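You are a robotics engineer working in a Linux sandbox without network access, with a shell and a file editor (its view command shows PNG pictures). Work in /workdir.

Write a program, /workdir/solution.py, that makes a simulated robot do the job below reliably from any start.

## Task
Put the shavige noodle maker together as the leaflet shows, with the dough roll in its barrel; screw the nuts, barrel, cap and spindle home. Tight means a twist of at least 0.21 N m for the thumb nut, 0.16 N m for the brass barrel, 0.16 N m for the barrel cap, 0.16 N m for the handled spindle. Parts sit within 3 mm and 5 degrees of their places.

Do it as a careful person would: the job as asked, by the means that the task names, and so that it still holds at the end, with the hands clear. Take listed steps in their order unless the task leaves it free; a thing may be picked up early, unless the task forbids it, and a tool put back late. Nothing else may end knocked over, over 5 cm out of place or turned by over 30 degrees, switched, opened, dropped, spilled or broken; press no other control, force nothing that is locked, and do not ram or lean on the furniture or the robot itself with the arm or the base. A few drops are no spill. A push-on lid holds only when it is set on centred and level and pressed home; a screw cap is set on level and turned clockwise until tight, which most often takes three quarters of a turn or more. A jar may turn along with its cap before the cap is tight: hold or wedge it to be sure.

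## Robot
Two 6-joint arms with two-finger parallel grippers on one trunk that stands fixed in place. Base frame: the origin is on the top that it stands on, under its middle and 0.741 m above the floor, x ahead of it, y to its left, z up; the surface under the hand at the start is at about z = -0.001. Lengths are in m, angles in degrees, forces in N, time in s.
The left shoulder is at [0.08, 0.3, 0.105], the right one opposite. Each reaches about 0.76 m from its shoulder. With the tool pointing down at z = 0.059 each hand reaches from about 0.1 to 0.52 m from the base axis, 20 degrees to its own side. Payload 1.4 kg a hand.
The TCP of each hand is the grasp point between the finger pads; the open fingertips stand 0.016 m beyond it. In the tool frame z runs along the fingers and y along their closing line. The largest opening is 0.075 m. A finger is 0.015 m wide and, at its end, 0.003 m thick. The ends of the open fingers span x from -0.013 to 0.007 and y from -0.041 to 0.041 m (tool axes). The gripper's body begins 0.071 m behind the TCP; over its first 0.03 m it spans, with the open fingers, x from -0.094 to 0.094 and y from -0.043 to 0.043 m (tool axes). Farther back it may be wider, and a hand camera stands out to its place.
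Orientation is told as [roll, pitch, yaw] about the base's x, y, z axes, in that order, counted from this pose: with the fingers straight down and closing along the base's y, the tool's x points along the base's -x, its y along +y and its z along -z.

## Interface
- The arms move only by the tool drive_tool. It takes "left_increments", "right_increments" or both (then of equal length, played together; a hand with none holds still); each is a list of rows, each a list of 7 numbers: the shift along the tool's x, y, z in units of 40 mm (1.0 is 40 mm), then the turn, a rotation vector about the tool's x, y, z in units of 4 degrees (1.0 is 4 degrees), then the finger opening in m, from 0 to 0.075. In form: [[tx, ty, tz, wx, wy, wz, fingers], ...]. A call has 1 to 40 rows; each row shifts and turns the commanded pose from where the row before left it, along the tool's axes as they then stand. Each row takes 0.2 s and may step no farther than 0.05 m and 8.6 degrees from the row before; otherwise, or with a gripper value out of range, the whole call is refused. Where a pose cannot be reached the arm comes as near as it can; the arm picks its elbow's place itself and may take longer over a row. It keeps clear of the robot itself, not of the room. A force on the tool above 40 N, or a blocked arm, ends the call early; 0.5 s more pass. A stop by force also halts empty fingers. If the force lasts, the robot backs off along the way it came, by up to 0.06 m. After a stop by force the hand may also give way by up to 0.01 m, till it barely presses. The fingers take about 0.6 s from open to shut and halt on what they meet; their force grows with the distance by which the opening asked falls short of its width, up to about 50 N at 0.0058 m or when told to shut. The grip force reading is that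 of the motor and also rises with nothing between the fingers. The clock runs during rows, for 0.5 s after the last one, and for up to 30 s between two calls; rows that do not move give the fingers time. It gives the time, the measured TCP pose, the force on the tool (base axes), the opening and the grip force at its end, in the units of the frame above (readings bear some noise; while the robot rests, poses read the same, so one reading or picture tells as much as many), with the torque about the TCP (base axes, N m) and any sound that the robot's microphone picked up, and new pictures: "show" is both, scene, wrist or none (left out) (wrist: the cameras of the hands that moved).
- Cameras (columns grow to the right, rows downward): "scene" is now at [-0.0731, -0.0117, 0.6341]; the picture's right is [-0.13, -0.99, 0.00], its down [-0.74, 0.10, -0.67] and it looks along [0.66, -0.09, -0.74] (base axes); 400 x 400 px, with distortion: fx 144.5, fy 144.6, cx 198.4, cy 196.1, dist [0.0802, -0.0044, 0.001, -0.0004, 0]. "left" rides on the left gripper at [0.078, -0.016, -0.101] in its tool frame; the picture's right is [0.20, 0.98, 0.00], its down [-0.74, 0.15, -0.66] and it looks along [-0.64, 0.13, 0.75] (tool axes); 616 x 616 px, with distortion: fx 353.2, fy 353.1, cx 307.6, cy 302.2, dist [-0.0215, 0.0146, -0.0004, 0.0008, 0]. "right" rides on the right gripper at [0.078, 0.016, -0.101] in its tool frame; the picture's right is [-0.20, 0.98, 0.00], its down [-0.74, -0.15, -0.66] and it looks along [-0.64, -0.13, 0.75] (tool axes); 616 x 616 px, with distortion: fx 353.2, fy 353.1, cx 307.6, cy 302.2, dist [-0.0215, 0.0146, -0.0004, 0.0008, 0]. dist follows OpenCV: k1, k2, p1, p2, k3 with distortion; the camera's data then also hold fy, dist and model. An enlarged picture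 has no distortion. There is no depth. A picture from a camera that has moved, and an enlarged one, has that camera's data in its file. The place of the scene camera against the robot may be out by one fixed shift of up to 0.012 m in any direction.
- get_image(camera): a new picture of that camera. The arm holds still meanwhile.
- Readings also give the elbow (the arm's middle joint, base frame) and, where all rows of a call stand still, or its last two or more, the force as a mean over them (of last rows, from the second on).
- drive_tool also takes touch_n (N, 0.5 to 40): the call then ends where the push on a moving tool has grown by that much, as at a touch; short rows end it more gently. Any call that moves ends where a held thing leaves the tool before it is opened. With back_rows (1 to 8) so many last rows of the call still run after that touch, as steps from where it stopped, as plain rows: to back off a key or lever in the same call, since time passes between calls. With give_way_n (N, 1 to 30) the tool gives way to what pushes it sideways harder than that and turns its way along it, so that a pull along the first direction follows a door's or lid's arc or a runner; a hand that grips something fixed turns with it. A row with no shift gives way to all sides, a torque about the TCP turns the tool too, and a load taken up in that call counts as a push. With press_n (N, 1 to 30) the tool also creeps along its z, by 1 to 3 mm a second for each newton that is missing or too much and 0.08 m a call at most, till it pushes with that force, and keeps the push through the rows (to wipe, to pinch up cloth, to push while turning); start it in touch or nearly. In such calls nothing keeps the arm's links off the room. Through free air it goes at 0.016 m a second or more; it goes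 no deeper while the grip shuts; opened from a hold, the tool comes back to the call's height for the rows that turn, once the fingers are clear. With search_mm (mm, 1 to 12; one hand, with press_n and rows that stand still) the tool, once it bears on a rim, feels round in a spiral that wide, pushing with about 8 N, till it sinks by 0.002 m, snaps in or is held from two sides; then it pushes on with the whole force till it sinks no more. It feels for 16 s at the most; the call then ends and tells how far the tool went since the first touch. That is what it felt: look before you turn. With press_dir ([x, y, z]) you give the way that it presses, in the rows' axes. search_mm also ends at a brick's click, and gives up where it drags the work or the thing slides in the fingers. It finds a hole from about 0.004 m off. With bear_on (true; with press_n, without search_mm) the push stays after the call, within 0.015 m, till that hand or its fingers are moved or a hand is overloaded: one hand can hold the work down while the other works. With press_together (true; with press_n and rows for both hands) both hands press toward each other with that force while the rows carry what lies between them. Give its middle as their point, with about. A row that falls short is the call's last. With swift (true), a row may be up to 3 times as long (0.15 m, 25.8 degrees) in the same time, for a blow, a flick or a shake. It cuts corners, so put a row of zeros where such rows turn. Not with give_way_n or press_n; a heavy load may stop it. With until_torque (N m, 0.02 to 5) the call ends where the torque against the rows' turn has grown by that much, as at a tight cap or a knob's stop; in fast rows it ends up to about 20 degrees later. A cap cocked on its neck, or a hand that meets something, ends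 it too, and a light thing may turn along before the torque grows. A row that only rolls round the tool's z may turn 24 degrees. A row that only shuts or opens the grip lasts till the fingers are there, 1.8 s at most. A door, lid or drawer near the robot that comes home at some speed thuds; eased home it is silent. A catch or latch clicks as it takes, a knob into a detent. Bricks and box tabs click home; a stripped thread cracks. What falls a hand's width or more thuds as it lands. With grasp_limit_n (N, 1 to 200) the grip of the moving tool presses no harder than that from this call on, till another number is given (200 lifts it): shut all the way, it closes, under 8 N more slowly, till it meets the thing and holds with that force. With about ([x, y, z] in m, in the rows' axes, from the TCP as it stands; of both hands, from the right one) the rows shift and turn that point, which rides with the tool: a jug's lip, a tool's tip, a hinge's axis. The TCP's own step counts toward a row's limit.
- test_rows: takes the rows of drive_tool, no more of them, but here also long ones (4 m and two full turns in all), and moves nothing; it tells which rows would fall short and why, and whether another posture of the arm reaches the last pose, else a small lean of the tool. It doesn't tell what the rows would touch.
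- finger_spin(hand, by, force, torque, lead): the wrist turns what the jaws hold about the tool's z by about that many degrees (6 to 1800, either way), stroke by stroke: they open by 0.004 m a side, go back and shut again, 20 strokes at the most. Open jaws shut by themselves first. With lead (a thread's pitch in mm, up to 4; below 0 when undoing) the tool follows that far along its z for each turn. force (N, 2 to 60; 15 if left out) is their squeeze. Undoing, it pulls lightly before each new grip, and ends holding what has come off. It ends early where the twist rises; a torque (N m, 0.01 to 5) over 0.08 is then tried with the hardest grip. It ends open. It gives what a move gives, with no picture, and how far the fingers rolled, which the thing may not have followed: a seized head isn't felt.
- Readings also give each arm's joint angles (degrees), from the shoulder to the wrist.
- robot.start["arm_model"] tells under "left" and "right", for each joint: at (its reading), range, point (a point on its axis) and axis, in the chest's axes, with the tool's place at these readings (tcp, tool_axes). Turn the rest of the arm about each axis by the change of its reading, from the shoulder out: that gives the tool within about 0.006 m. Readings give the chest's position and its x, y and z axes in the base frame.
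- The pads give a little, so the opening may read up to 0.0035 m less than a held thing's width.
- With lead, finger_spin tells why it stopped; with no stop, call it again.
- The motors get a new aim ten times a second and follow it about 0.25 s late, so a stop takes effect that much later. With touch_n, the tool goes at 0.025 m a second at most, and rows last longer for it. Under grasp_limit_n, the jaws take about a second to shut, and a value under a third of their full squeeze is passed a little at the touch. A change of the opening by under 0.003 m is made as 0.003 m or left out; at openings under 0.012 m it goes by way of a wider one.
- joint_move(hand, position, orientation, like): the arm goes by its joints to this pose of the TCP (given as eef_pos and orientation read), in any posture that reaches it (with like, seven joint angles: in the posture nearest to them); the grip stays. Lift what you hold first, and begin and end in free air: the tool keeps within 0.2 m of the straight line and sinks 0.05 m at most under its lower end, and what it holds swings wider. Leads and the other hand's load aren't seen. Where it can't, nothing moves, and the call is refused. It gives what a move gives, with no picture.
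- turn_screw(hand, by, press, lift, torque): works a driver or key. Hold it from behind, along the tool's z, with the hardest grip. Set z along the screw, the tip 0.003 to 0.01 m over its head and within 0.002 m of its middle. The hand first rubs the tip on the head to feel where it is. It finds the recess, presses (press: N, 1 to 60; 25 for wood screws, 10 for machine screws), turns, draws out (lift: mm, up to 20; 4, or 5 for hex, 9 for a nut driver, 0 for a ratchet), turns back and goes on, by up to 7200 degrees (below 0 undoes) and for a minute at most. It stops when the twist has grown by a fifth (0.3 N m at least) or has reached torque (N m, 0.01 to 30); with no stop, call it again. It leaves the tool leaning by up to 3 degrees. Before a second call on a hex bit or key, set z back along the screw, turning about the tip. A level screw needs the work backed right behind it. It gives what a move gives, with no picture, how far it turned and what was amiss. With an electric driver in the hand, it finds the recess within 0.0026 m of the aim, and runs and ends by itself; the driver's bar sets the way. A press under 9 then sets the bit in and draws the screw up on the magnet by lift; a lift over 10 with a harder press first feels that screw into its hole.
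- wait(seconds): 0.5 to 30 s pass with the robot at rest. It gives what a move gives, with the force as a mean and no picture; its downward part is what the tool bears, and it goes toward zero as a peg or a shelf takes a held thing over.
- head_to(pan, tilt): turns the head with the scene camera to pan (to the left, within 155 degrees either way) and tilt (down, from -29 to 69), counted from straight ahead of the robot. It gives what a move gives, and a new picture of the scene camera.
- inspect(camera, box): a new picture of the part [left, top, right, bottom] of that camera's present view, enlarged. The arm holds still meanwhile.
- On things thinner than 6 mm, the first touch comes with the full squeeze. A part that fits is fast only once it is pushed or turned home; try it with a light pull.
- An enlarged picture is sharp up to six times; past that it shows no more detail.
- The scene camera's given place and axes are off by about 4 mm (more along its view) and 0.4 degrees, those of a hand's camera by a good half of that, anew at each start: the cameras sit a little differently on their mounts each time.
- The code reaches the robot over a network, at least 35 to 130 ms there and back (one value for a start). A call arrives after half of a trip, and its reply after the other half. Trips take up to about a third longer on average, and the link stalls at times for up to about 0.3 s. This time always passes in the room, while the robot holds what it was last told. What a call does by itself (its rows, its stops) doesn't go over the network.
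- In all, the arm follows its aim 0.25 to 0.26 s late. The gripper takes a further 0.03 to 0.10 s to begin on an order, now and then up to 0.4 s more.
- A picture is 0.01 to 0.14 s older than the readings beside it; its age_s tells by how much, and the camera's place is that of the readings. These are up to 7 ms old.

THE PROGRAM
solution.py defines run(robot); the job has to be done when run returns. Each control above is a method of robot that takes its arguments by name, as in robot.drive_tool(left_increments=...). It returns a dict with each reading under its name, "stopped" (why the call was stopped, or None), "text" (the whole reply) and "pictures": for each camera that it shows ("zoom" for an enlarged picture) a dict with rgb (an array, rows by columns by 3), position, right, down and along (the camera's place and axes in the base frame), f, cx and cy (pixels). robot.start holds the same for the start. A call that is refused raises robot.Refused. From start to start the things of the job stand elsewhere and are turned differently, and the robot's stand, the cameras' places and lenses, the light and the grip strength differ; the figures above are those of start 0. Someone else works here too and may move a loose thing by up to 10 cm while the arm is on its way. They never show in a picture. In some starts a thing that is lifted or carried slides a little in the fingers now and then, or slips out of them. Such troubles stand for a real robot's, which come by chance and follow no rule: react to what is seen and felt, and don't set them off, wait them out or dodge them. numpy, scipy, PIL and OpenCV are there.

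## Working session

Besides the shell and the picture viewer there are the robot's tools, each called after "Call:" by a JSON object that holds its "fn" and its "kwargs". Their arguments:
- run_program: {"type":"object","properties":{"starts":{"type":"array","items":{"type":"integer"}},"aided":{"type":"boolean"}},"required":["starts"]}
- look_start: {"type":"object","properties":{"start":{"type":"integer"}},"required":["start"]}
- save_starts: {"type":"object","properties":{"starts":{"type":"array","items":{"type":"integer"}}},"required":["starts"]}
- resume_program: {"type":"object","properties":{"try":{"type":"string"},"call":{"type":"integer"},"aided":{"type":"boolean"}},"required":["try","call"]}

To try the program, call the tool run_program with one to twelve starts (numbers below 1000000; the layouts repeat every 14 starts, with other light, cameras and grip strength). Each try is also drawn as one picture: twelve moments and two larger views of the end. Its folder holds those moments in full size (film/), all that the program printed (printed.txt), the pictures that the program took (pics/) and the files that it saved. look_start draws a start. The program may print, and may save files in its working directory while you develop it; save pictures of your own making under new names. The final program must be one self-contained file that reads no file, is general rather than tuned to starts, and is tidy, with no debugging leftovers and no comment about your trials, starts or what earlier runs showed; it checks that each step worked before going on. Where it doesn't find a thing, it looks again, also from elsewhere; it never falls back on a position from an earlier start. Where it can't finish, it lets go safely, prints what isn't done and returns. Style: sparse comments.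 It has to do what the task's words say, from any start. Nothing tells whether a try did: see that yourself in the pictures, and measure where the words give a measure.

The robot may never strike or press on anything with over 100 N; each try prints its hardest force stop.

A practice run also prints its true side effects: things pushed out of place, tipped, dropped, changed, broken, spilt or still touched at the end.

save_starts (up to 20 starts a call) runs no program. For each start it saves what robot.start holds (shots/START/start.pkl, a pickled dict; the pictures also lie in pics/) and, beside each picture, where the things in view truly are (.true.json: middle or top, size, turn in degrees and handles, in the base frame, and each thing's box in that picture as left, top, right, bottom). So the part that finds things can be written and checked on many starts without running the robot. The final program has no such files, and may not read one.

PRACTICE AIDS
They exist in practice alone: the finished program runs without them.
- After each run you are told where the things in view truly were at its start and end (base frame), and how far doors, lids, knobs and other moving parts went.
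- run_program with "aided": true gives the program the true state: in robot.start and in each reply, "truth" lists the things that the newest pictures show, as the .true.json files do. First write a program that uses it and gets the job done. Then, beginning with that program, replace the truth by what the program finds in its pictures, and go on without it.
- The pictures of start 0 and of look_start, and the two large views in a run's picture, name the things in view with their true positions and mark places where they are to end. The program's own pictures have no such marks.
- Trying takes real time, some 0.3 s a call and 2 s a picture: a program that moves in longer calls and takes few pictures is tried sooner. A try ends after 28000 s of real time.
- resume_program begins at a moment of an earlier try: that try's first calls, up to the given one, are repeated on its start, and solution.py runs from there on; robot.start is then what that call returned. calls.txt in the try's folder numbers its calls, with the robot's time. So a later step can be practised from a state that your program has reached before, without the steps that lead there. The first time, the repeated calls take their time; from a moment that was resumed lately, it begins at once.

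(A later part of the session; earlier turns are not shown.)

```bash
cd /workdir && for s in 43 46 47 49 52 55; do echo == $s; grep "gauge dough\|off seat dough\|off seat piston\|gauge piston\|PEEK" runs/050_start$s/log.txt | tr -s ' ' | sed 's/sieve \[[^]]*\] t[0-9]*//' | cut -c1-150 | head -12; done; cat dev/n_screw.py dev/o_job.py
```

```text
== 43
545 938s PEEK end  dough [ 462. -484. 18.] t7 piston [ 510. -654. 11.] t0 barrel [ 351. -298. 116.] t0
563 960s PEEK held dough [ 351. -298. 150.] t0 piston [ 510. -654. 11.] t0 barrel [ 351. -298. 116.] t0
566 967s PEEK released dough [ 351. -298. 116.] t9 piston [ 510. -654. 11.] t0 barrel [ 351. -298. 116.] t0
567 967s gauge dough score 0.97 seen 0.31 [ 2.71 0.12 -3.71 0.48 -4.6 0. ]
567 967s off seat dough [ 2.71 0.18 -3.71] 4.63
568 967s PEEK end dough [ 351. -298. 116.] t9 piston [ 510. -654. 11.] t0 barrel [ 351. -298. 116.] t0
587 986s PEEK held dough [ 353. -298. 116.] t1 piston [ 352. -298. 146.] t1 barrel [ 351. -298. 116.] t0
590 989s PEEK released dough [ 353. -298. 116.] t3 piston [ 350. -298. 147.] t3 barrel [ 351. -298. 116.] t0
591 989s gauge piston score 0.91 seen 0.47 [-0.54 0.37 -0.18 0.51 -2.85 0. ]
591 989s off seat piston [-0.54 0.35 -0.18] 2.89
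592 989s PEEK end dough [ 353. -298. 116.] t3 piston [ 350. -298. 147.] t3 barrel [ 351. -298. 116.] t0
617 1012s PEEK held dough [ 353. -298. 116.] t3 piston [ 350. -298. 147.] t3 barrel [ 351. -298. 116.] t0
== 46
475 843s PEEK end  dough [ 352. -438. 17.] t8 piston [ 635. -596. 9.] t0 barrel [ 329. -255. 114.] t0
497 866s PEEK held  dough [ 328. -255. 149.] t0 piston [ 635. -596. 9.] t0 barrel [ 329. -255. 114.] t0
500 868s PEEK released  dough [ 328. -255. 114.] t9 piston [ 635. -596. 9.] t0 barrel [ 329. -255. 114.] t0
501 868s gauge dough score 0.93 seen 0.33 [ 2.62 0.05 -3.71 1.84 -4.48 0. ]
501 868s off seat dough [ 2.6 -0.21 -3.71] 4.85
502 868s PEEK end  dough [ 328. -255. 114.] t9 piston [ 635. -596. 9.] t0 barrel [ 329. -255. 114.] t0
566 919s PEEK held  dough [ 329. -255. 114.] t6 piston [ 328. -255. 145.] t6 barrel [ 329. -255. 114.] t0
569 922s PEEK released  dough [ 329. -255. 114.] t5 piston [ 328. -255. 145.] t5 barrel [ 329. -255. 114.] t0
573 932s gauge piston score 0.93 seen 0.38 [-0.23 0.91 -0.13 1.79 -5.03 -0. ]
573 932s off seat piston [-0.14 0.93 -0.14] 5.34
576 937s gauge piston score 0.86 seen 0.60 [ 0.07 1.23 0.07 2.01 -4.99 0. ]
576 937s off seat piston [0.19 1.21 0.07] 5.38
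== 47
486 841s PEEK end  piston [ 144. -652. 11.] t0 barrel [ 299. -340. 116.] t0
508 864s PEEK held  dough [ 300. -340. 149.] t0 piston [ 144. -652. 11.] t0 barrel [ 299. -340. 116.] t0
511 871s PEEK released  dough [ 298. -340. 116.] t9 piston [ 144. -652. 11.] t0 barrel [ 299. -340. 116.] t0
512 871s gauge dough score 0.98 seen 0.27 [ 2.96 0.18 -3.36 3.45 -5.26 -0. ]
512 871s off seat dough [ 2.82 0.86 -3.37] 6.29
513 871s PEEK end  dough [ 298. -340. 116.] t9 piston [ 144. -652. 11.] t0 barrel [ 299. -340. 116.] t0
533 890s PEEK held  piston [ 299. -340. 145.] t1 barrel [ 299. -340. 116.] t0
536 892s PEEK released  piston [ 298. -340. 147.] t2 barrel [ 299. -340. 116.] t0
537 892s gauge piston score 0.89 seen 0.53 [-0.55 0.2 -0.25 1.03 -2.37 0. ]
537 892s off seat piston [-0.58 0.06 -0.25] 2.59
538 892s PEEK end  piston [ 298. -340. 147.] t2 barrel [ 299. -340. 116.] t0
567 917s PEEK held  piston [ 298. -340. 147.] t4 barrel [ 299. -340. 116.] t0
== 49
565 1065s PEEK end  dough [482. -58. 17.] t0 barrel [333. -35. 116.] t0
584 1098s PEEK held  dough [334. -35. 151.] t0 barrel [333. -35. 116.] t0
587 1101s PEEK released  dough [334. -35. 117.] t0 barrel [333. -35. 116.] t0
588 1101s gauge dough score 0.96 seen 0.28 [ 0.44 -0.66 -1.23 0.31 0.06 -0. ]
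588 1101s off seat dough [-0.09 -0.79 -1.24] 0.31
589 1101s PEEK end  dough [334. -35. 117.] t0 barrel [333. -35. 116.] t0
613 1125s PEEK held  dough [334. -35. 116.] t0 piston [332. -35. 147.] t0 barrel [333. -35. 116.] t0
616 1128s PEEK released  dough [334. -35. 117.] t1 piston [332. -34. 147.] t1 barrel [333. -35. 116.] t0
617 1128s gauge piston score 0.84 seen 0.54 [-0.82 -0.18 -0.02 -0.97 -1.05 -0. ]
617 1128s off seat piston [-0.75 0.39 -0.02] 1.43
618 1128s PEEK end  dough [334. -35. 117.] t1 piston [332. -34. 147.] t1 barrel [333. -35. 116.] t0
635 1148s PEEK held  dough [334. -35. 117.] t1 barrel [333. -35. 116.] t0
== 52
497 862s PEEK end  dough [ 446. -312. 12.] t0 piston [ 160. -649. 7.] t0 barrel [ 323. -337. 111.] t0
516 883s PEEK held  dough [ 324. -337. 142.] t1 piston [ 160. -649. 7.] t0 barrel [ 323. -337. 111.] t0
519 890s PEEK released  dough [ 323. -338. 112.] t6 piston [ 160. -649. 7.] t0 barrel [ 322. -337. 111.] t0
520 890s gauge dough score 0.89 seen 0.40 [ 2.78 -1.45 -2.45 -3.91 -3.75 -0. ]
520 890s off seat dough [ 3.02 -0.86 -2.44] 5.42
521 890s PEEK end  dough [ 323. -337. 112.] t7 piston [ 160. -649. 7.] t0 barrel [ 322. -337. 111.] t0
540 910s PEEK held  dough [ 324. -339. 111.] t0 piston [ 323. -337. 142.] t0 barrel [ 322. -337. 111.] t0
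543 913s PEEK released  dough [ 323. -338. 112.] t2 piston [ 322. -337. 142.] t2 barrel [ 322. -337. 111.] t0
544 913s gauge piston score 0.82 seen 0.52 [-0.9 0.36 0.09 -2.03 -1.23 -0. ]
544 913s off seat piston [-0.96 0.17 0.09] 2.37
545 913s PEEK end  dough [ 323. -338. 112.] t2 piston [ 322. -337. 142.] t2 barrel [ 322. -337. 111.] t0
561 930s PEEK held  dough [ 323. -338. 112.] t2 piston [ 322. -337. 142.] t2 barrel [ 322. -337. 111.] t0
== 55
571 1048s PEEK end  dough [ 494. -188. 21.] t0 piston [ 285. -280. 11.] t0 barrel [341. -24. 116.] t0
591 1081s PEEK held  dough [342. -24. 149.] t0 piston [ 285. -280. 11.] t0 barrel [341. -24. 116.] t0
594 1084s PEEK released  dough [341. -25. 117.] t9 piston [ 285. -280. 11.] t0 barrel [341. -24. 116.] t0
595 1084s gauge dough score 0.96 seen 0.29 [ 1.96 1.58 -2.86 4.71 -2.35 0. ]
595 1084s off seat dough [ 2.51 -0.21 -2.86] 5.26
596 1084s PEEK end  dough [341. -25. 117.] t9 piston [ 285. -280. 11.] t0 barrel [341. -24. 116.] t0
619 1106s PEEK held  dough [342. -23. 116.] t1 piston [342. -24. 146.] t1 barrel [341. -24. 116.] t0
622 1109s PEEK released  dough [342. -23. 116.] t2 piston [340. -25. 147.] t2 barrel [341. -24. 116.] t0
623 1109s gauge piston score 0.90 seen 0.48 [-0.75 -0.45 -0.17 2.21 -0.54 -0. ]
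623 1109s off seat piston [-0.86 0.19 -0.17] 2.28
624 1109s PEEK end  dough [342. -23. 116.] t2 piston [340. -25. 147.] t2 barrel [341. -24. 116.] t0
650 1134s PEEK held  dough [342. -23. 116.] t2 piston [340. -25. 147.] t2 barrel [341. -24. 116.] t0
from m_hands import *

# Squeeze for running a thread down (N) and the twist that it is tightened with (N m).
THREADS = {"nut": (25, 0.46), "barrel": (20, 0.6), "cap": (15, 0.6), "spindle": (50, 0.6)}
TURN = 2 * np.pi


class Arc:
    """A hand that turns about an upright axis, between two headings."""

    def __init__(self, arm, band, lean, low, high):
        self.arm, self.band, self.lean, self.low, self.high = arm, band, lean, low, high
        self.pivot, self.opening = None, min(band[2] * MM + GAP + 2 * MM, OPEN)

    @property
    def yaw(self):
        middle = (self.low + self.high) / 2
        return middle + wrap(heading(np.cross(self.arm.tool[:3, 1], Z)) - middle)

    @property
    def twist(self):
        return (self.arm.torque + np.cross(self.arm.tool[:3, 3] - self.pivot, self.arm.force))[2]

    def tool(self, yaw):
        return shifted(grasp(self.band, yaw, self.lean), self.pivot)

    def sweep(self, end, pace, pitch=0.0, **options):
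        start = self.yaw
        yaws = np.linspace(start, end, int(abs(end - start) / (5 * DEG)) + 2)[1:]
        tools = shifted(self.tool(yaws), np.outer((yaws - start) / TURN * pitch, Z))
        stopped = self.arm.follow(self.arm.chain.inverse(tools), pace, not pitch, **options)
        self.pivot = self.pivot + (self.yaw - start) / TURN * pitch * Z
        return stopped

    def strain(self, goal):
        """Wind the hand on by small steps for as long as the thread resists; gives the largest twist."""
        most = 0.0
        for count, yaw in enumerate(np.arange(self.yaw - 4 * DEG, self.low - DEG, -4 * DEG)):
            self.arm.follow([self.arm.chain.inverse(self.tool(yaw))], free=False)
            most = max(most, self.twist)
            if most > goal or count > 6 and (most > 0.8 * goal or self.twist < 0.18):
                break
        return most


class Screwing(Hands):
    """Running the threads down and tightening them."""

    def gauge(self, arm, part, guide, spin):
        """Measure a part on the work; tells whether it shows there."""
        place = inv(self.base.pose) @ part.pose
        view = self.look(arm, around([part, guide], 0.012))
        self.track_work(guide, view, 2.5)
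        part.pose, spin = self.base.pose @ place, spin * (part.kind == "spindle")
        guesses = part.pose @ frame(R=rot(np.outer(np.arange(-spin, spin + 1, 6) * DEG, Z)))
        fit = self.match(part, view, spread((1.2, 1.2, 4), (2, 2, 4 * (part.kind in PERIODS))), guesses)
        if fit.score < 0.45:
            cocked = self.match(part, view, spread((3, 3, 6), (8, 8, 4 * (part.kind in PERIODS))),
                                np.vstack([guesses, shifted(guesses, 0.012 * Z)]), thorough=True)
            fit = cocked if cocked.score > max(fit.score + 0.1, 0.5) else fit
        self.debug("gauge", view, [part], fit)
        part.sure = fit.score > 0.35
        if part.sure:
            part.pose = fit.pose
        return part.sure

    def arcs(self, part, seat):
        """For each arm and lean, the longest run of headings over which the hand can turn about the part."""
        band, arcs = BANDS[part.kind][0], []
        for arm in self.arms:
            yaws = heading(seat[:3, 3] - arm.chain.points[0]) + np.arange(-130, 131, 5) * DEG
            for lean in np.arange(0, 51, 5) * DEG:
                arc, able = Arc(arm, band, lean, 0, 0), np.ones(len(yaws), bool)
                for arc.pivot in (seat[:3, 3], part.pose[:3, 3]):
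                    q = arm.chain.inverse(arc.tool(yaws))
                    able &= arm.chain.margin(q - arm.offsets) > 4 * DEG
                    able[able] = self.clearance(arm, q[able], arm.hull.hand(arc.opening), [part], True) > 1.5 * MM
                runs, count = ndimage.label(able)
                if count:
                    arc.low, arc.high = yaws[runs == np.bincount(runs[able]).argmax()][[0, -1]]
                if arc.high - arc.low > 70 * DEG:
                    arcs.append(arc)
        if not arcs:
            raise Trouble("no hand can turn the %s" % part.kind)
        return arcs

    def embrace(self, arc, yaw, part, guide, seat):
        """Set the open fingers around a part on the work."""
        arm, place = arc.arm, apply(inv(self.base.pose), np.r_[seat[:2, 3], part.pose[2, 3]])
        self.make_way(arm)
        arm.opening = arc.opening
        self.travel(arm, self.escape(arm, arc.tool(yaw), 3)[-1])
        self.track_work(guide, self.look(arm, around([part, guide], 0.012)), 2.5)
        arc.pivot = apply(self.base.pose, place)
        self.close_in(arm, arc.tool(yaw), 3)

    def tighten(self, arc, kind, pitch):
        """One slow stroke with the hardest grip; tells whether the thread took the full twist."""
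        arc.arm.shut(50)
        while arc.yaw > arc.low + 15 * DEG and arc.sweep(arc.low + 10 * DEG, 0.7, pitch, until_torque=0.25):
            twist = arc.strain(THREADS[kind][1])
            self.log("strain", kind, twist, arc.yaw / DEG)
            if twist > 0.8 * THREADS[kind][1]:
                return True
        return False

    def wind(self, part, guide, seat, pitch, height):
        """Screw a round part home, stroke by stroke."""
        arc = max(self.arcs(part, seat), key=lambda a: a.high - a.low - a.lean)
        arm, left, tight = arc.arm, height / pitch * TURN, False
        self.log("wind", part.kind, arm.side, arc.lean / DEG, arc.low / DEG, arc.high / DEG)
        self.embrace(arc, (arc.low + arc.high) / 2, part, guide, seat)
        while not tight and left > -TURN:
            arc.sweep(arc.high, 3, swift=True)
            if left > 70 * DEG:
                arm.shut(THREADS[part.kind][0])
                if arc.sweep(max(arc.low, arc.high - left + 45 * DEG), 2.5, pitch, swift=True, until_torque=0.2):
                    tight = self.tighten(arc, part.kind, pitch)
            else:
                tight = self.tighten(arc, part.kind, pitch)
            left -= max(arc.high - arc.yaw, 20 * DEG)
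            self.log("stroke", left / DEG, arm.width / MM, (apply(arm.tool, PAD) - arc.pivot) / MM, arm.force, arm.torque)
            if not -5 < arm.width / MM - arc.band[2] < 3:
                raise Trouble("the fingers lost the %s" % part.kind)
            arm.open(arc.opening)
            part.pose[2, 3] = arc.pivot[2]
        self.withdraw(arm)
        return arm, tight

    def crank(self, part, pitch, turn):
        """Push the spindle's handle round with the shut fingers, till it stiffens or has turned that far."""
        pivot, handle = part.pose[:3, 3].copy(), heading(part.pose[:3, 0])
        arm = self.nearest(pivot)[0]
        outward = heading(pivot - arm.chain.points[0])
        first = outward + wrap(handle + 90 * DEG - outward, np.pi) + np.pi

        def tools(angles, lean):
            axes, sunk = grip_axes(outward, lean), np.maximum(first - angles - 70 * DEG, 0) / TURN * pitch
            return frame(pivot + np.c_[0.04 * np.cos(angles), 0.04 * np.sin(angles), 0.062 - sunk] - axes @ PAD, axes)

        marks = first - turn - 70 * DEG + np.r_[1980:150:-30, 150:-1:-12.5] * DEG
        marks = np.r_[first, marks[marks < first - 25 * DEG]]
        for lean in np.arange(30, 61, 5) * DEG:
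            if arm.chain.margin(arm.chain.inverse(tools(marks, lean)) - arm.offsets).min() > 4 * DEG:
                break
        self.make_way(arm)
        arm.opening = 0.0
        self.close_in(arm, tools(marks, lean)[0], 3)
        for start, end in zip(marks, marks[1:]):
            arm.follow(arm.chain.inverse(tools(np.linspace(start, end, 4)[1:], lean)), 0.4, False)
            lag = wrap(heading(apply(arm.tool, PAD) - pivot) - end)
            done = max(first - end - lag - 70 * DEG, 0)
            part.pose = frame(pivot - Z * done / TURN * pitch, rot(Z * (handle - done)))
            self.log("crank", done / DEG, lag / DEG, arm.force)
            if lag > 15 * DEG:
                break
        arm.follow(arm.chain.inverse(tools(end + lag + np.array([10, 25]) * DEG, lean)), 0.4)
        self.withdraw(arm)
        return arm

    def wrench(self, part, guide, seat, pitch):
        """Tighten the spindle with the fingers astride its handle."""
        def grip(arc):
            handle = arc.low + 25 * DEG + (heading(part.pose[:3, 0]) - arc.low - 25 * DEG) % np.pi
            return min(handle - 5 * DEG, arc.high), handle - arc.high

        arc = min(self.arcs(part, seat),
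                  key=lambda a: a.lean + max(grip(a)[1], 0) + max(70 * DEG + a.low - grip(a)[0], 0))
        yaw, askew = grip(arc)
        self.log("wrench", arc.arm.side, arc.lean / DEG, arc.low / DEG, arc.high / DEG, yaw / DEG, askew / DEG)
        if askew > 62 * DEG:
            return None, False
        arc.opening = OPEN
        self.embrace(arc, yaw, part, guide, seat)
        tight = self.tighten(arc, "spindle", pitch)
        askew = np.arcsin(np.clip((arc.arm.width - 0.019) / 0.03, 0, 0.8))
        part.pose = frame(arc.pivot, rot(Z * (arc.yaw + askew)))
        self.log("wrenched", tight, arc.yaw / DEG, arc.arm.width / MM)
        arc.arm.open(OPEN)
        self.withdraw(arc.arm)
        return arc.arm, tight

    def screw(self, arm, part, guide, place, pitch):
        tight = False
        for attempt in range(7):
            seat = self.base.pose @ place
            height = part.pose[2, 3] - seat[2, 3]
            self.log("height", height / MM)
            if tight and height < 2.2 * MM:
                return
            if part.kind != "spindle":
                arm, tight = self.wind(part, guide, seat, pitch, height)
            elif height > 3 * MM or attempt % 2 == 0:
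                arm = self.crank(part, pitch, max(height / pitch * TURN, 110 * DEG))
            else:
                turner, tight = self.wrench(part, guide, seat, pitch)
                arm = turner or arm
            if not self.gauge(arm, part, guide, 90):
                break
        raise Trouble("the %s does not screw home" % part.kind)
from n_screw import *

# In the leaflet's order: the part, the one it is sighted against, the height of its seat over the base,
# the heights over that seat at which it enters and is let go, and the pitch of its thread (mm).
STEPS = ([("cup", "base", 12, 4, 0, 0)] + 3 * [("leg", "base", 12, 83, 0, 0)] + [("collar", "base", 72, 23, 0, 0)]
         + 3 * [("nut", "base", 80, 15, 7.5, 1.25)]
         + [("sieve", "collar", 88, 4, 0, 0), ("barrel", "collar", 80, 20, 6, 3), ("dough", "barrel", 100, 55, 33, 0),
            ("piston", "barrel", 136, 19, 0, 0), ("cap", "barrel", 143, 12, 9, 3), ("spindle", "cap", 164, 20, 16, 4)])


class Job(Screwing):
    """The whole assembly, step by step."""

    def __init__(self, robot):
        super().__init__(robot)
        self.done, self.part, self.place = 0, None, None

    def prepare(self):
        """Find the base, calibrate the arms on it and find the parts."""
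        for _ in range(2):
            self.things, self.built, self.sightings, self.scene_fix = list(self.plates), [], [], np.eye(4)
            self.plan = self.overview(Plan(self.camera(None)[:3, 3], self.table))
            self.take_stock(self.plan, ["base"])
            self.map_clutter()
            self.seek(["base"], afresh=False)
            self.sight_base(None, self.plan, spread(8, 2))
            for arm in self.arms:
                self.make_way(arm)
                self.calibrate(arm)
            if all(arm.ready for arm in self.arms):
                break
        self.things = self.plates + self.built
        self.plan.pose, self.plan.table = self.scene_fix @ self.plan.pose, self.table
        self.take_stock(self.plan, LOOKS)
        self.map_clutter()
        self.seek(BANDS, afresh=False)

    def goal(self, kind, seat, mouth, let_go):
        poses = shifted(seat, Z * (let_go + 3 * MM)) @ spins(120 if kind == "collar" else 10)
        station = self.station(kind, poses, mouth + 0.007 - let_go, [self.part])
        if kind == "spindle":
            outward = np.array([heading(seat[:3, 3] - arm.chain.points[0]) for arm in self.arms])
            askew = wrap(heading(poses[:, :3, 0].T) - outward[:, None] - 25 * DEG, np.pi)
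            twisted = np.max([np.roll(station.costs, k, 1) for k in range(4)], 0)
            return Station(poses, twisted + (askew[..., None] / (30 * DEG)) ** 4)
        if kind in ("leg", "collar", "nut"):
            # The thin studs can only be sighted from well above.
            leans = np.arccos(-self.holds[kind].tools[:, 2, 2].clip(-1, 1))
            return Station(poses, station.costs + (np.maximum(leans - 25 * DEG, 0) / (6 * DEG)) ** 2)
        return station

    def fetch(self, kind, height, mouth, let_go):
        """Get a part into a hand that can fit it, and choose its place on the base; gives the arm."""
        self.place = None
        for _ in range(7):
            for thing in [t for t in self.things if not t.sure and t not in self.built]:
                self.lose(thing)
            self.seek([kind])
            parts = [t for t in self.things if t.kind == kind and t not in self.built]
            seats = [self.base.pose @ shifted(T, Z * height) for T in (STUDS if LOOKS[kind][0] > 1 else [np.eye(4)])]
            taken = [t.pose[:3, 3] for t in self.built if t.kind == kind]
            seats = [seat for seat in seats if all(norm(seat[:3, 3] - spot) > 0.02 for spot in taken)]
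            starts, goals = [self.rest(p, p.pose) for p in parts], [self.goal(kind, s, mouth, let_go) for s in seats]
            costs = np.minimum([[(start.best + goal.best).min() for goal in goals] for start in starts], 50)
            i, j = min(zip(*linear_sum_assignment(costs)), key=lambda ij: (parts[ij[0]] is not self.part, costs[ij]))
            side, hold, station = self.next_move(parts[i], starts[i], goals[j])
            arm, self.part, parts[i].pose = self.arms[side], parts[i], starts[i].pose(side, hold)
            self.pick(arm, self.part, hold)
            if station is goals[j]:
                self.place = inv(self.base.pose) @ shifted(station.pose(side, hold), -Z * (let_go + 3 * MM))
                return arm
            self.set_down(arm, station.pose(side, hold))
        raise Trouble("the %s does not come to hand" % kind)

    def off_seat(self):
        return inv(self.base.pose @ self.place) @ self.part.pose

    def confirm(self, arm, guide, rest):
        """Gives the arm that sees the part in its place, at most that high over its seat; looks twice if need be."""
        part, expected = self.part, inv(self.base.pose) @ self.part.pose
        for slant in (50 * DEG, 25 * DEG):
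            arm = arm or self.hover(part.centre, slant)
            part.pose = self.base.pose @ expected
            if arm and self.gauge(arm, part, guide, 90):
                off, loose = self.off_seat(), 3 if part in self.built or part.kind == "dough" else 1
                self.log("off seat", part.kind, off[:3, 3] / MM, tilt(off) / DEG)
                if max(norm(off[:2, 3]), off[2, 3] - rest) < 2.5 * MM * loose and tilt(off) < 4 * DEG * loose:
                    return arm
            arm = None
        return None

    def step(self, kind, guide, *sizes):
        height, mouth, let_go, pitch = np.multiply(sizes, MM)
        guide, rest, arm = next(t for t in self.built if t.kind == guide), let_go * (pitch > 0), None
        self.shift(self.built, self.level())
        if self.place is not None and norm(self.off_seat()[:2, 3]) < 0.02:
            if self.part not in self.built:
                self.part.pose = self.base.pose @ shifted(self.place, Z * rest)
            arm = self.confirm(None, guide, rest)
        del self.built[self.done + 1:]
        if not arm:
            arm = self.fetch(kind, height, mouth, let_go)
            self.insert(arm, guide, self.base.pose @ self.place, mouth, let_go)
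            self.part.pose = self.base.pose @ shifted(self.place, Z * rest)
            arm = self.confirm(arm, guide, rest)
            if not arm:
                self.place = None
                raise Trouble("the %s does not sit right" % kind)
            self.part.pose[2, 3] += rest - pitch / 12 * (kind == "spindle") - self.off_seat()[2, 3]
        self.built.append(self.part)
        if pitch:
            self.screw(arm, self.part, guide, self.place, pitch)
        if kind != "spindle":
            self.part.pose = self.base.pose @ self.place
        self.done, self.part, self.place, self.shunned = self.done + 1, None, None, []

    def put_away(self, arm):
        part, side = arm.load, self.arms.index(arm)
        for tilts in ((0, 90) if part.kind != "spindle" else (90,), (0, 180)):
            station = min(self.stops(part, tilts), key=lambda s: s.best[side, part.hold] + 3 * tilt(s.poses[0]))
            if station.best[side, part.hold] < np.inf:
                return self.set_down(arm, station.pose(side, part.hold))
        return self.set_down(arm, part.source)

    def find_work(self):
        """Look for the base, with all that is on it, from above."""
        plan = self.glance(self.base.pose[:3, 3])
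        if plan:
            solids = [Group(t.solids, inv(self.base.pose) @ t.pose) for t in self.built]
            guesses = self.level() @ frame(R=rot(np.outer(np.arange(-56, 57, 8) * DEG, Z)))
            fit = locate(solids, guesses, spread((40, 40, 1), (0.3, 0.3, 4)), [plan], keep=6)
            self.log("work", fit.score, gap(self.base.pose, fit.pose) / TWIST)
            if fit.score > 0.4:
                self.shift(self.built, fit.pose)

    def recover(self):
        """Empty the hands, back them off and make sure of where the work stands."""
        for arm in self.arms:
            if arm.load and not grips(arm, arm.load, arm.load.width):
                arm.unload()
            if arm.gape and not arm.load:
                arm.open(arm.gape)
            if self.clearance(arm, arm.q[None], self.hand(arm), [arm.load]) < 0.01:
                self.withdraw(arm)
            if arm.load:
                self.put_away(arm)
        if self.built and not self.base.sure:
            self.find_work()

    def persist(self, tries, action, *args):
        for attempt in range(1, tries + 1):
            try:
                if attempt > 1:
                    self.recover()
                return action(*args)
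            except (Trouble, ValueError, self.robot.Refused) as trouble:
                self.log("TROUBLE", trouble)
                if attempt == tries:
                    raise

    def raise_hands(self):
        for arm in self.arms:
            over = arm.chain.points[0] * (1, 1, 0) + (0.32, 0, 0.27)
            arm.follow([arm.chain.inverse(frame(over, grip_axes(0, 35 * DEG)))])

    def clear_hands(self):
        for arm in self.arms:
            if arm.load or arm.gape:
                raise Trouble("the %s hand still holds on" % arm.side)
            self.park(arm)

    def assemble(self):
        self.persist(2, self.raise_hands)
        self.persist(3, self.prepare)
        self.save("0")
        for step in STEPS:
            self.log("STEP", self.done, step[0])
            self.persist(7, self.step, *step)
            self.save(str(self.done))


def run(robot):
    job = Job(robot)
    for stage in (job.assemble, lambda: job.persist(4, job.clear_hands)):
        try:
            stage()
        except (Trouble, ValueError, robot.Refused) as trouble:
            print("Stopped: %s." % trouble)
    if job.done < len(STEPS):
        print("Not done: %s." % ", ".join(step[0] for step in STEPS[job.done:]))
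    else:
        print("The noodle maker is put together.")
```

```bash
cd /workdir && awk '$1>=502 && $1<=625' runs/050_start46/log.txt | grep -v "target\|arrived\|side \|cross \|grip " | tr -s ' ' | sed 's/sieve \[[^]]*\] t[0-9]*//' | cut -c1-130 | head -90
```

```text
502 868s PEEK end  dough [ 328. -255. 114.] t9 piston [ 635. -596. 9.] t0 barrel [ 329. -255. 114.] t0
502 868s SAVE 11
502 868s STEP 11 piston
502 868s move piston goal 1 lean 45.0 14.0 cost 4.59 0.31 3.4 0.0
506 876s check piston score 0.90 seen 1.00 [ 2.84 0.54 -0.46 0.06 -0.2 -0. ]
508 878s check piston score 0.86 seen 0.98 [ 2.44 -1.53 0.57 -0.03 -0.05 -0. ]
508 878s miss [0.58 0.57 0.63 0.43 0.61 0.04]
509 880s shut 12.5
512 885s held piston score 0.84 seen 0.92 [ 1.1 0.26 -0.28 0.18 0.45 -0. ]
514 887s held piston score 0.84 seen 0.92 [ 0.04 0.01 -0.01 0.02 -0.01 0. ]
514 887s align [-0.44 0.22 -5.63 -0.11 0.26 0. ]
516 888s held piston score 0.83 seen 0.92 [-0.14 -0.01 0.02 -0.01 0.09 0. ]
516 888s align [-0.05 -0.19 3.77 -0.03 -1.57 -0.01]
518 888s held piston score 0.83 seen 0.92 [ 0.04 -0.01 -0.01 -0. -0.04 -0. ]
518 888s align [-0.21 -0.15 -0.39 -0.05 -0.7 -0. ]
520 890s held piston score 0.84 seen 0.88 [ 0.01 0. 0.09 0.04 -0.46 -0. ]
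520 890s enter [-0.97 -0.33 1.46 0.11 -1.4 -0.01] [-1.9 -0.5 5.8]
522 890s held piston score 0.85 seen 0.92 [ 0.05 -0. -0.01 -0.01 -0.05 0. ]
522 890s enter [-1.03 -0.32 1.51 0.15 -1.34 -0.01] [-2.4 0.1 4.7]
524 891s held piston score 0.86 seen 0.92 [-0.02 0. 0.01 -0.01 0.01 0. ]
524 891s enter [-1.02 -0.28 1.53 0.16 -1.35 -0.01] [-2.6 -0.4 5.1]
526 893s held piston score 0.82 seen 0.91 [ 0.08 -0.01 -0.02 -0.01 -0.05 0. ]
527 893s held piston score 0.82 seen 0.92 [ 0. -0.01 0. -0.01 0.01 -0. ]
527 893s align [ 1.28 0.39 -2.47 0. -0.22 -0. ]
529 894s held piston score 0.82 seen 0.92 [-0.03 -0.01 0.01 -0.01 0.01 0. ]
529 894s align [-0.15 -0.21 0.28 -0.04 -0.94 -0. ]
531 895s held piston score 0.84 seen 0.91 [ 0.12 0.03 0.04 0.06 -0.65 -0. ]
531 895s enter [-0.94 0.06 1.68 0.16 -1.31 -0.01] [-3.6 -0.8 4.7]
533 896s held piston score 0.83 seen 0.92 [-0. -0. -0. 0.01 0.01 -0. ]
533 896s enter [-0.91 0.05 1.7 0.13 -1.33 -0.01] [-3.9 -1. 5.2]
535 897s held piston score 0.84 seen 0.92 [ 0. -0. 0.01 -0. -0.02 0. ]
535 897s enter [-0.87 0.03 1.71 0.08 -1.37 -0.01] [-4.5 0.1 4.7]
541 909s held piston score 0.82 seen 0.91 [ 0.2 -0.01 -0.03 -0.06 -0.12 0. ]
543 909s held piston score 0.82 seen 0.92 [-0.12 0.01 -0.73 0. 0.03 -0. ]
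544 909s align [ 0.65 1.31 -5.02 0.15 0.22 0. ]
546 911s held piston score 0.85 seen 0.92 [-0.29 0. -0.71 -0. 0.1 0. ]
547 911s align [-0.75 0.16 2.33 -0.12 -1.1 -0.01]
549 912s held piston score 0.84 seen 0.92 [-0.56 -0. 0.72 -0.03 0.2 0. ]
550 912s align [-0.14 -0.03 -0.73 -0.46 -0.48 -0. ]
552 914s held piston score 0.81 seen 0.69 [-0.57 0.03 0.54 0.04 0.19 -0. ]
553 914s enter [-0.56 -0.05 3.02 -0.15 -2.21 -0.01] [ 0.4 -0.7 1.7]
554 915s lowered [-0.46 -0.06 0.24 -0.41 0.78 0. ] [0.3 0. 3.5]
555 915s held piston score 0.60 seen 0.19 [ 5.87 0.42 -1.33 -1.09 4.49 0.06]
556 915s tamp [-6.28 -0.98 -0.52 0.65 -3.47 -0.01] [0.3 0. 3.5]
558 916s held piston score 0.58 seen 0.19 [-7.5 -0.21 0.48 0.56 1.37 0.04]
559 916s tamp [ 1.53 -0.45 -2.53 -0.83 0.07 0. ] [3.8 1.2 1.5]
561 918s held piston score 0.62 seen 0.16 [ 1.81 0.4 -0.13 -0.04 -0.08 -0.02]
562 918s tamp [-1.25 -0.66 -1.62 -0.48 0.14 0. ] [-4.3 -1. -1.7]
564 919s held piston score 0.57 seen 0.15 [ 0.12 0.17 0.01 -0.04 -0.1 0.01]
565 919s tamp [-1.11 -0.53 -1.42 -0.16 0.16 0. ] [-0.6 0.7 -0.5]
566 919s PEEK held  dough [ 329. -255. 114.] t6 piston [ 328. -255. 145.] t6 barrel [ 329. -255. 114.] t0
569 922s PEEK released  dough [ 329. -255. 114.] t5 piston [ 328. -255. 145.] t5 barrel [ 329. -255. 114.] t0
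573 932s gauge piston score 0.93 seen 0.38 [-0.23 0.91 -0.13 1.79 -5.03 -0. ]
573 932s off seat piston [-0.14 0.93 -0.14] 5.34
576 937s gauge piston score 0.86 seen 0.60 [ 0.07 1.23 0.07 2.01 -4.99 0. ]
576 937s off seat piston [0.19 1.21 0.07] 5.38
576 937s TROUBLE the piston does not sit right
576 937s move piston goal 1 lean 15.0 14.0 cost 5.61 0.31 2.83 0.0
578 942s check piston score 0.86 seen 0.53 [-0.16 1.41 -0.4 -0.05 0.07 0. ]
580 944s check piston score 0.91 seen 0.40 [-0.77 -0.68 -0.03 -0.03 0.14 -0. ]
580 944s miss [-0.68 -0.35 0.76 0.07 -0.06 0.04]
581 946s shut 12.5
584 949s held piston score 0.83 seen 0.88 [ 0.32 0.08 -0.18 -0.03 -0.38 0. ]
586 950s held piston score 0.84 seen 0.88 [-0.1 0.04 0.06 0.07 0.14 -0. ]
586 950s align [-0.5 -0.18 -3.18 0.02 -0.44 -0. ]
588 951s held piston score 0.86 seen 0.88 [-0.01 0. 0.01 0.04 0.03 -0. ]
588 951s align [ 0.92 0.03 -0.88 0.08 -1.14 -0. ]
590 952s held piston score 0.85 seen 0.88 [-0.03 0.02 0.02 0.01 0.01 -0. ]
590 952s align [ 0.2 0.23 1.52 0.22 -1.49 -0. ]
592 953s held piston score 0.83 seen 0.80 [ 0.02 -0. -0.09 0.01 0.12 -0. ]
592 953s enter [-0.27 0.03 4.66 0.4 -3.09 -0.01] [-2.8 0. -0.4]
593 954s lowered [ 0.18 0.33 1.18 -0.23 0.89 0. ] [4.8 1.7 6.6]
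594 954s held piston score 0.79 seen 0.37 [ 0.27 0.13 0.2 0.4 -1.15 -0. ]
594 954s tamp [-0.84 -0.37 -0.05 -0.67 1.92 0. ] [4.8 1.7 6.6]
596 955s held piston score 0.79 seen 0.40 [ 0.02 -0.05 -0.03 -0.14 0.04 0. ]
596 955s tamp [-0.58 -0.1 -0.66 -0.21 0.14 -0. ] [-4.6 -0.6 -3.9]
597 955s PEEK held  dough [ 331. -255. 114.] t0 piston [ 329. -255. 144.] t0 barrel [ 329. -255. 114.] t0
600 958s PEEK released  dough [ 330. -255. 114.] t3 piston [ 328. -256. 145.] t3 barrel [ 329. -255. 114.] t0
601 958s gauge piston score 0.83 seen 0.58 [-0.66 -0.27 -0.05 0.88 -2.37 0. ]
601 958s off seat piston [-0.69 -0.2 -0.04] 2.53
602 958s PEEK end  dough [ 330. -255. 114.] t3 piston [ 328. -256. 145.] t3 barrel [ 329. -255. 114.] t0
602 958s SAVE 12
602 958s STEP 12 cap
602 958s move cap goal 1 lean 15.0 58.6 cost 1.31 0.08 0.7 0.0
604 962s check cap score 0.82 seen 1.00 [ 3.15 -1.57 0.42 -0.39 -0.59 -0. ]
606 964s check cap score 0.87 seen 1.00 [-1.07 1.04 0.53 0.05 0.08 -0. ]
606 964s miss [ 0.11 1.59 5.3 -0.48 -0.59 0.05]
607 966s miss [ 0.69 -0.12 -0.96 -0.94 -0.62 -0.1 ]
608 967s miss [ 0.22 0.57 -1.39 -0.77 -0.53 0.02]
609 968s miss [-0.02 0.16 1.46 -0.89 -0.44 -0.02]
```

```bash
cd /workdir && cat tools/bias.py tools/ent.py; python tools/bias.py 2>&1 | tail -30; python tools/ent.py 042 045 050 2>&1 | tail -70; cat dev/c_shapes.py
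```

```text
# depth bias of the holding camera against the witness, per kind
import sys,glob,pickle; sys.path.insert(0,'dev')
from a_geom import *
np.set_printoptions(precision=2,suppress=True)
rows={}
for run in sorted(glob.glob('runs/04[2-9]_*')+glob.glob('runs/0[5-9]*')):
    for f in sorted(glob.glob(run+'/dbg/*_cross_*.pkl')):
        n=int(f.split('/')[-1][:4]); kind=f.split('_')[-1][:-4]
        h=glob.glob(run+'/dbg/%04d_held_*'%(n-1))
        if not h: continue
        c=pickle.load(open(f,'rb')); h=pickle.load(open(h[0],'rb'))
        ray=unit(h['fit'][:3,3]-h['pose'][:3,3]); d=(c['fit'][:3,3]-c['guess'][:3,3])/MM
        hor=unit(ray*(1,1,0)); sw=swing(c['guess'][:3,2],c['fit'][:3,2])@np.cross(Z,hor)/DEG
        rows.setdefault((kind,run[5:]),[]).append([d@hor,d[2],sw,c['score'],np.degrees(np.arccos(-ray[2]))])
for k,v in sorted(rows.items()): print(k,len(v),np.median(v,0),np.std(v,0)[:3])
# residuals at entering, along the camera's horizontal view
import sys,glob,pickle,re; sys.path.insert(0,'dev')
from a_geom import *
np.set_printoptions(precision=1,suppress=True,linewidth=200)
rows={}
for run in sorted(sum([glob.glob('runs/%s_*'%p) for p in sys.argv[1:]],[])):
    try: L=open(run+'/log.txt').read().split('\n')
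    except: continue
    cnt=0
    for l in L:
        w=l.split()
        if len(w)<3: continue
        if w[2]=='STEP': kind=w[4]; cnt=0
        if w[2] in('enter','lowered','align'):
            m=np.array(re.search(r'\[(.*?)\]',l)[1].split(),float)
            if w[2]!='lowered':
                h=glob.glob(run+'/dbg/%04d_held_*'%int(w[0])) or glob.glob(run+'/dbg/%04d_held_*'%(int(w[0])-1))
                h=pickle.load(open(h[0],'rb')); hor=unit((h['fit'][:3,3]-h['pose'][:3,3])*(1,1,0))
            if w[2]=='enter': cnt+=1; e=m
            if w[2]=='lowered': rows.setdefault(kind,[]).append([cnt,e[:3]@hor,e[:3]@np.cross(Z,hor),e[2],m[:3]@hor,m[:3]@np.cross(Z,hor),m[2]]); cnt=0
for k,v in rows.items():
    v=np.array(v); print(k,len(v),'enter',np.median(v,0)[1:4],v.std(0)[1:4],'lowered',np.median(v,0)[4:],v.std(0)[4:],'pushes',''.join('%x'%min(c,15) for c in v[:,0].astype(int)))
('barrel', '042_start26') 7 [-0.42 -0.07 -0.23  0.69 12.24] [0.2  0.86 0.15]
('cap', '042_start26') 4 [ 0.9   0.41  0.27  0.7  52.7 ] [0.25 0.58 0.29]
('collar', '042_start26') 7 [-0.13 -0.01  0.19  0.68 45.22] [0.09 0.22 0.12]
('cup', '042_start26') 7 [ 0.21  0.14 -0.29  0.69 24.8 ] [0.18 0.16 0.4 ]
('dough', '042_start26') 4 [ 0.09 -0.39 -0.11  0.61 47.65] [0.02 0.4  0.15]
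('leg', '042_start26') 15 [-0.48  0.22 -0.23  0.81 41.68] [0.39 0.32 0.48]
('nut', '042_start26') 8 [-0.14 -0.15  0.16  0.68 39.43] [0.65 0.77 0.46]
('piston', '042_start26') 7 [ 1.38 -1.    0.01  0.73 51.05] [0.15 0.56 0.18]
('piston', '045_start28') 5 [ 1.37 -1.   -0.05  0.82 61.05] [0.08 0.53 0.11]
('piston', '050_start46') 9 [ 0.3  -0.71 -0.03  0.79 70.44] [0.95 2.43 2.78]
('sieve', '042_start26') 5 [ 0.76 -1.17 -0.17  0.71 40.05] [0.09 0.13 0.19]
('spindle', '042_start20') 40 [ -2.1   -0.17   2.13   0.49 110.94] [2.23 0.53 1.89]
('spindle', '042_start22') 9 [ -0.85  -0.3    0.9    0.49 107.62] [3.06 0.14 2.66]
('spindle', '042_start26') 5 [-1.72  0.37  0.45  0.61 50.24] [0.54 0.09 0.24]
('spindle', '042_start27') 6 [-0.15 -0.53 -0.12  0.46 92.41] [2.61 0.26 2.2 ]
('spindle', '045_start25') 5 [ 0.8  -0.36 -0.89  0.51 91.93] [1.25 0.29 1.07]
('spindle', '045_start28') 4 [ 1.19 -0.23 -1.01  0.43 92.41] [2.88 0.06 2.51]
('spindle', '045_start33') 4 [-2.46 -0.35  1.99  0.52 98.96] [1.5  0.46 1.51]
('spindle', '045_start34') 4 [ 1.63 -0.53 -1.57  0.45 90.61] [3.46 0.47 2.9 ]
('spindle', '045_start39') 4 [  1.1    0.27  -1.03   0.5  118.04] [0.45 0.23 0.34]
('spindle', '050_start43') 4 [-2.09 -0.3   1.9   0.5  93.25] [3.11 0.48 2.63]
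('spindle', '050_start46') 4 [-0.29  0.75 -0.13  0.52 55.77] [0.9  0.09 0.29]
('spindle', '050_start47') 4 [-2.79 -0.45  2.27  0.54 95.39] [2.72 0.38 2.29]
('spindle', '050_start49') 11 [-2.26 -0.29  1.48  0.49 97.4 ] [2.67 0.27 2.3 ]
('spindle', '050_start52') 8 [-1.23  0.38  0.22  0.59 51.36] [0.28 0.55 0.22]
('spindle', '050_start55') 7 [  0.58  -0.69  -0.31   0.46 104.57] [1.98 0.22 1.6 ]
cup 18 enter [-0.4 -0.1  3.7] [0.6 0.4 0.4] lowered [-0.1 -0.3 -0.3] [0.6 0.4 0.2] pushes 111111111111111112
leg 54 enter [ 0.1 -0.   4.8] [0.6 0.2 1.3] lowered [0.1 0.1 0. ] [0.6 0.4 0.6] pushes 112121111111111222121113111111121111111111121112111112
collar 18 enter [ 0.3 -0.   5. ] [0.4 0.2 1.5] lowered [ 0.1  0.1 -0.8] [0.5 0.5 0.4] pushes 211112111111111111
nut 53 enter [ 0.2 -0.   5.2] [0.5 0.4 1.3] lowered [ 0.1 -0.2 -0.4] [0.6 0.5 0.4] pushes 11112211111112212111112112121112112112111111111111111
sieve 17 enter [ 0.  -0.1  3.2] [0.4 0.2 0.4] lowered [ 0.1  0.  -0.8] [0.4 0.5 0.6] pushes 52116111114111112
barrel 20 enter [0.1 0.  5.4] [0.8 0.5 2.1] lowered [-0.5 -0.2 -1. ] [1.1 0.6 2.3] pushes 13111111111111112111
dough 17 enter [0.6 0.1 5.7] [1.  0.3 1. ] lowered [ 0.1 -0.2  1. ] [0.6 0.5 0.9] pushes 11111111111111111
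piston 21 enter [ 0.1 -0.   4.3] [0.8 0.2 1.9] lowered [ 0.4 -0.3  0.7] [0.7 0.4 0.6] pushes 212131223722121711111
cap 17 enter [ 0.6 -0.   2.8] [0.3 0.1 0.2] lowered [ 0.8 -0.1 -0.4] [0.4 0.3 0.3] pushes 11114121111114112
spindle 17 enter [-0.4  0.   3.9] [1.  0.4 0.5] lowered [ 0.1 -0.   0.1] [0.6 0.4 1. ] pushes 41111114111111111
from b_solids import *

THIRDS = [frame(R=rot(Z * a * DEG)) for a in (0, 120, 240)]
STUDS = [T @ frame((0.066, 0, 0)) for T in THIRDS]
ACROSS = frame((0, 0, 0.0665), rot(Y * np.pi / 2))
SHAPES = {
    "base": [Turned([(0, 0, 0), (84, 0, 0), (85, 1.3, .4), (85, 10, 1), (83, 12, .5), (0, 12, 0)]),
             Turned([(32.1, 12.1, .4), (36.8, 12.1, .3), (36.8, 15.3, 0), (36.2, 16, .5), (33.6, 16, .5),
                     (32.1, 14.4, .5)], flank=0)]
    + [Turned([(0, 12.1, 0), (4, 12.1, .5), (4, 77.5, 0), (0, 77.5, 0)], T, .7) for T in STUDS]
    + [Turned([(0, 77.5, 0), (4, 77.5, 3), (4, 93, 0), (3, 95, 3), (0, 95, 0)], T, 3) for T in STUDS],
    "cup": [Turned([(0, 0, 0), (29.5, 0, .3), (31, 1.6, .5), (31, 29.2, .4), (30.4, 30, 1), (29, 30, .5),
                    (28.3, 29.2, .4), (28.3, 2.7, 0), (0, 2.7, 0)], flank=.3)],
    "leg": [Turned([(4.65, 1.5, 1), (6.15, 0, .5), (11.4, 0, .3), (12, 0.6, 1), (12, 59.3, .5), (11.4, 60, .5),
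                    (6.15, 60, .5), (4.65, 58.5, 1)])],
    "collar": [Turned([(18, 0, 0), (29.7, 0.3, 1), (29.7, 8, 1), (24.6, 8, 0), (24.6, 19, .3), (24, 20, .5),
                       (22.4, 20, .3), (21.2, 19, .5), (21.2, 16, 0), (18, 16, .5)])]
    + [Turned([(4.8, 0.3, .5), (13, 0.3, 1), (13, 7.4, 1), (12.4, 8, 0), (5.4, 8, 0), (4.8, 7.4, 2)], T) for T in STUDS]
    + [Block(box((28, 57), (-8.8, 8.8), (0.3, 7.2)), T, [(0, 4), (1, 5), (2, 6), (3, 7)]) for T in THIRDS],
    "nut": [Turned([(4.4, 1, .3), (5.4, 0, .5), (8.3, 0, .5), (9, 0.7, .2), (9, 5, 0), (13.3, 5, .6), (13.85, 5.7, .3),
                    (13.85, 15.2, .2), (13.27, 16, 1), (4.85, 16, .6), (4.4, 15.4, .6)], flank=.2)],
    "sieve": [Turned([(0, 0, 0), (19.7, 0, .3), (20.7, 1, .4), (20.7, 12, 1), (17.7, 12, .5), (17.7, 3, 0), (0, 3, 0)],
                     flank=.2)],
    "barrel": [Turned([(26, 0, .5), (29.3, 0.2, 1), (29.3, 12.3, .5), (28.6, 12.5, 0), (28.6, 15.2, 0), (27.9, 16, .5),
                       (24.5, 16.1, .5), (24.5, 74.5, 0), (24, 75, 1), (22.5, 75, .5), (21.5, 74, 1),
                       (21.5, 12, 0), (26, 12, 0)])],
    "dough": [Turned([(0, 0, 0), (15, 0, 0), (18, 3, 1), (19, 6.4, 0), (19, 32.4, 0), (18, 36, 1), (0, 36, 0)])],
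    "piston": [Turned([(0, 0, 0), (19.2, 0, .3), (20.7, 1.5, 1), (20.7, 13, 1), (19.7, 14.1, .5), (0, 14.1, 0)]),
               Turned([(0, 14.1, 0), (7, 14.1, 0), (7, 24.5, 1), (6, 25.6, 1), (0, 25.6, 0)], flank=.2)],
    "cap": [Turned([(26, 0, .5), (29.3, 0.7, 1), (29.3, 20.5, .4), (28.9, 21, 0), (28.9, 24.2, .6), (28.2, 25, 1),
                    (12, 25, .2), (12, 40.2, .6), (11.3, 41, 1), (8, 41, .5), (6.65, 39.3, 1), (6.65, 21, 0),
                    (26, 21, 0)])],
    "holder": [Turned([(0, 0, 0), (25.75, 0.5, 1), (25.75, 35, 1), (24.75, 36, 0), (7.75, 36, .5), (6.75, 35, 1),
                       (6.75, 6, 0), (0, 6, 0)])],
    "spindle": [Turned([(0, -52, 0), (5, -52, 1), (7.5, -48.75, 0), (8.3, -31, 0), (7, -10, 0), (7, 10, 0),
                        (8.3, 31, 0), (7.5, 48.75, 0), (5, 52, 1), (0, 52, 0)], ACROSS),
                Turned([(0, 0, 0), (5, 0, 1), (6, 1, 0), (6, 56.5, 0), (10, 56.5, 1), (10, 75, .5), (8, 77, .5),
                        (0, 77, 0)], flank=.7)],
    "saucer": [Turned([(0, 0, 0), (40, 0, .3), (40, 4, 1), (0, 4, 0)], flank=0)],
    "plate": [Block(box((-36, 36), (-100, 100), (0, 20)))],
}
```

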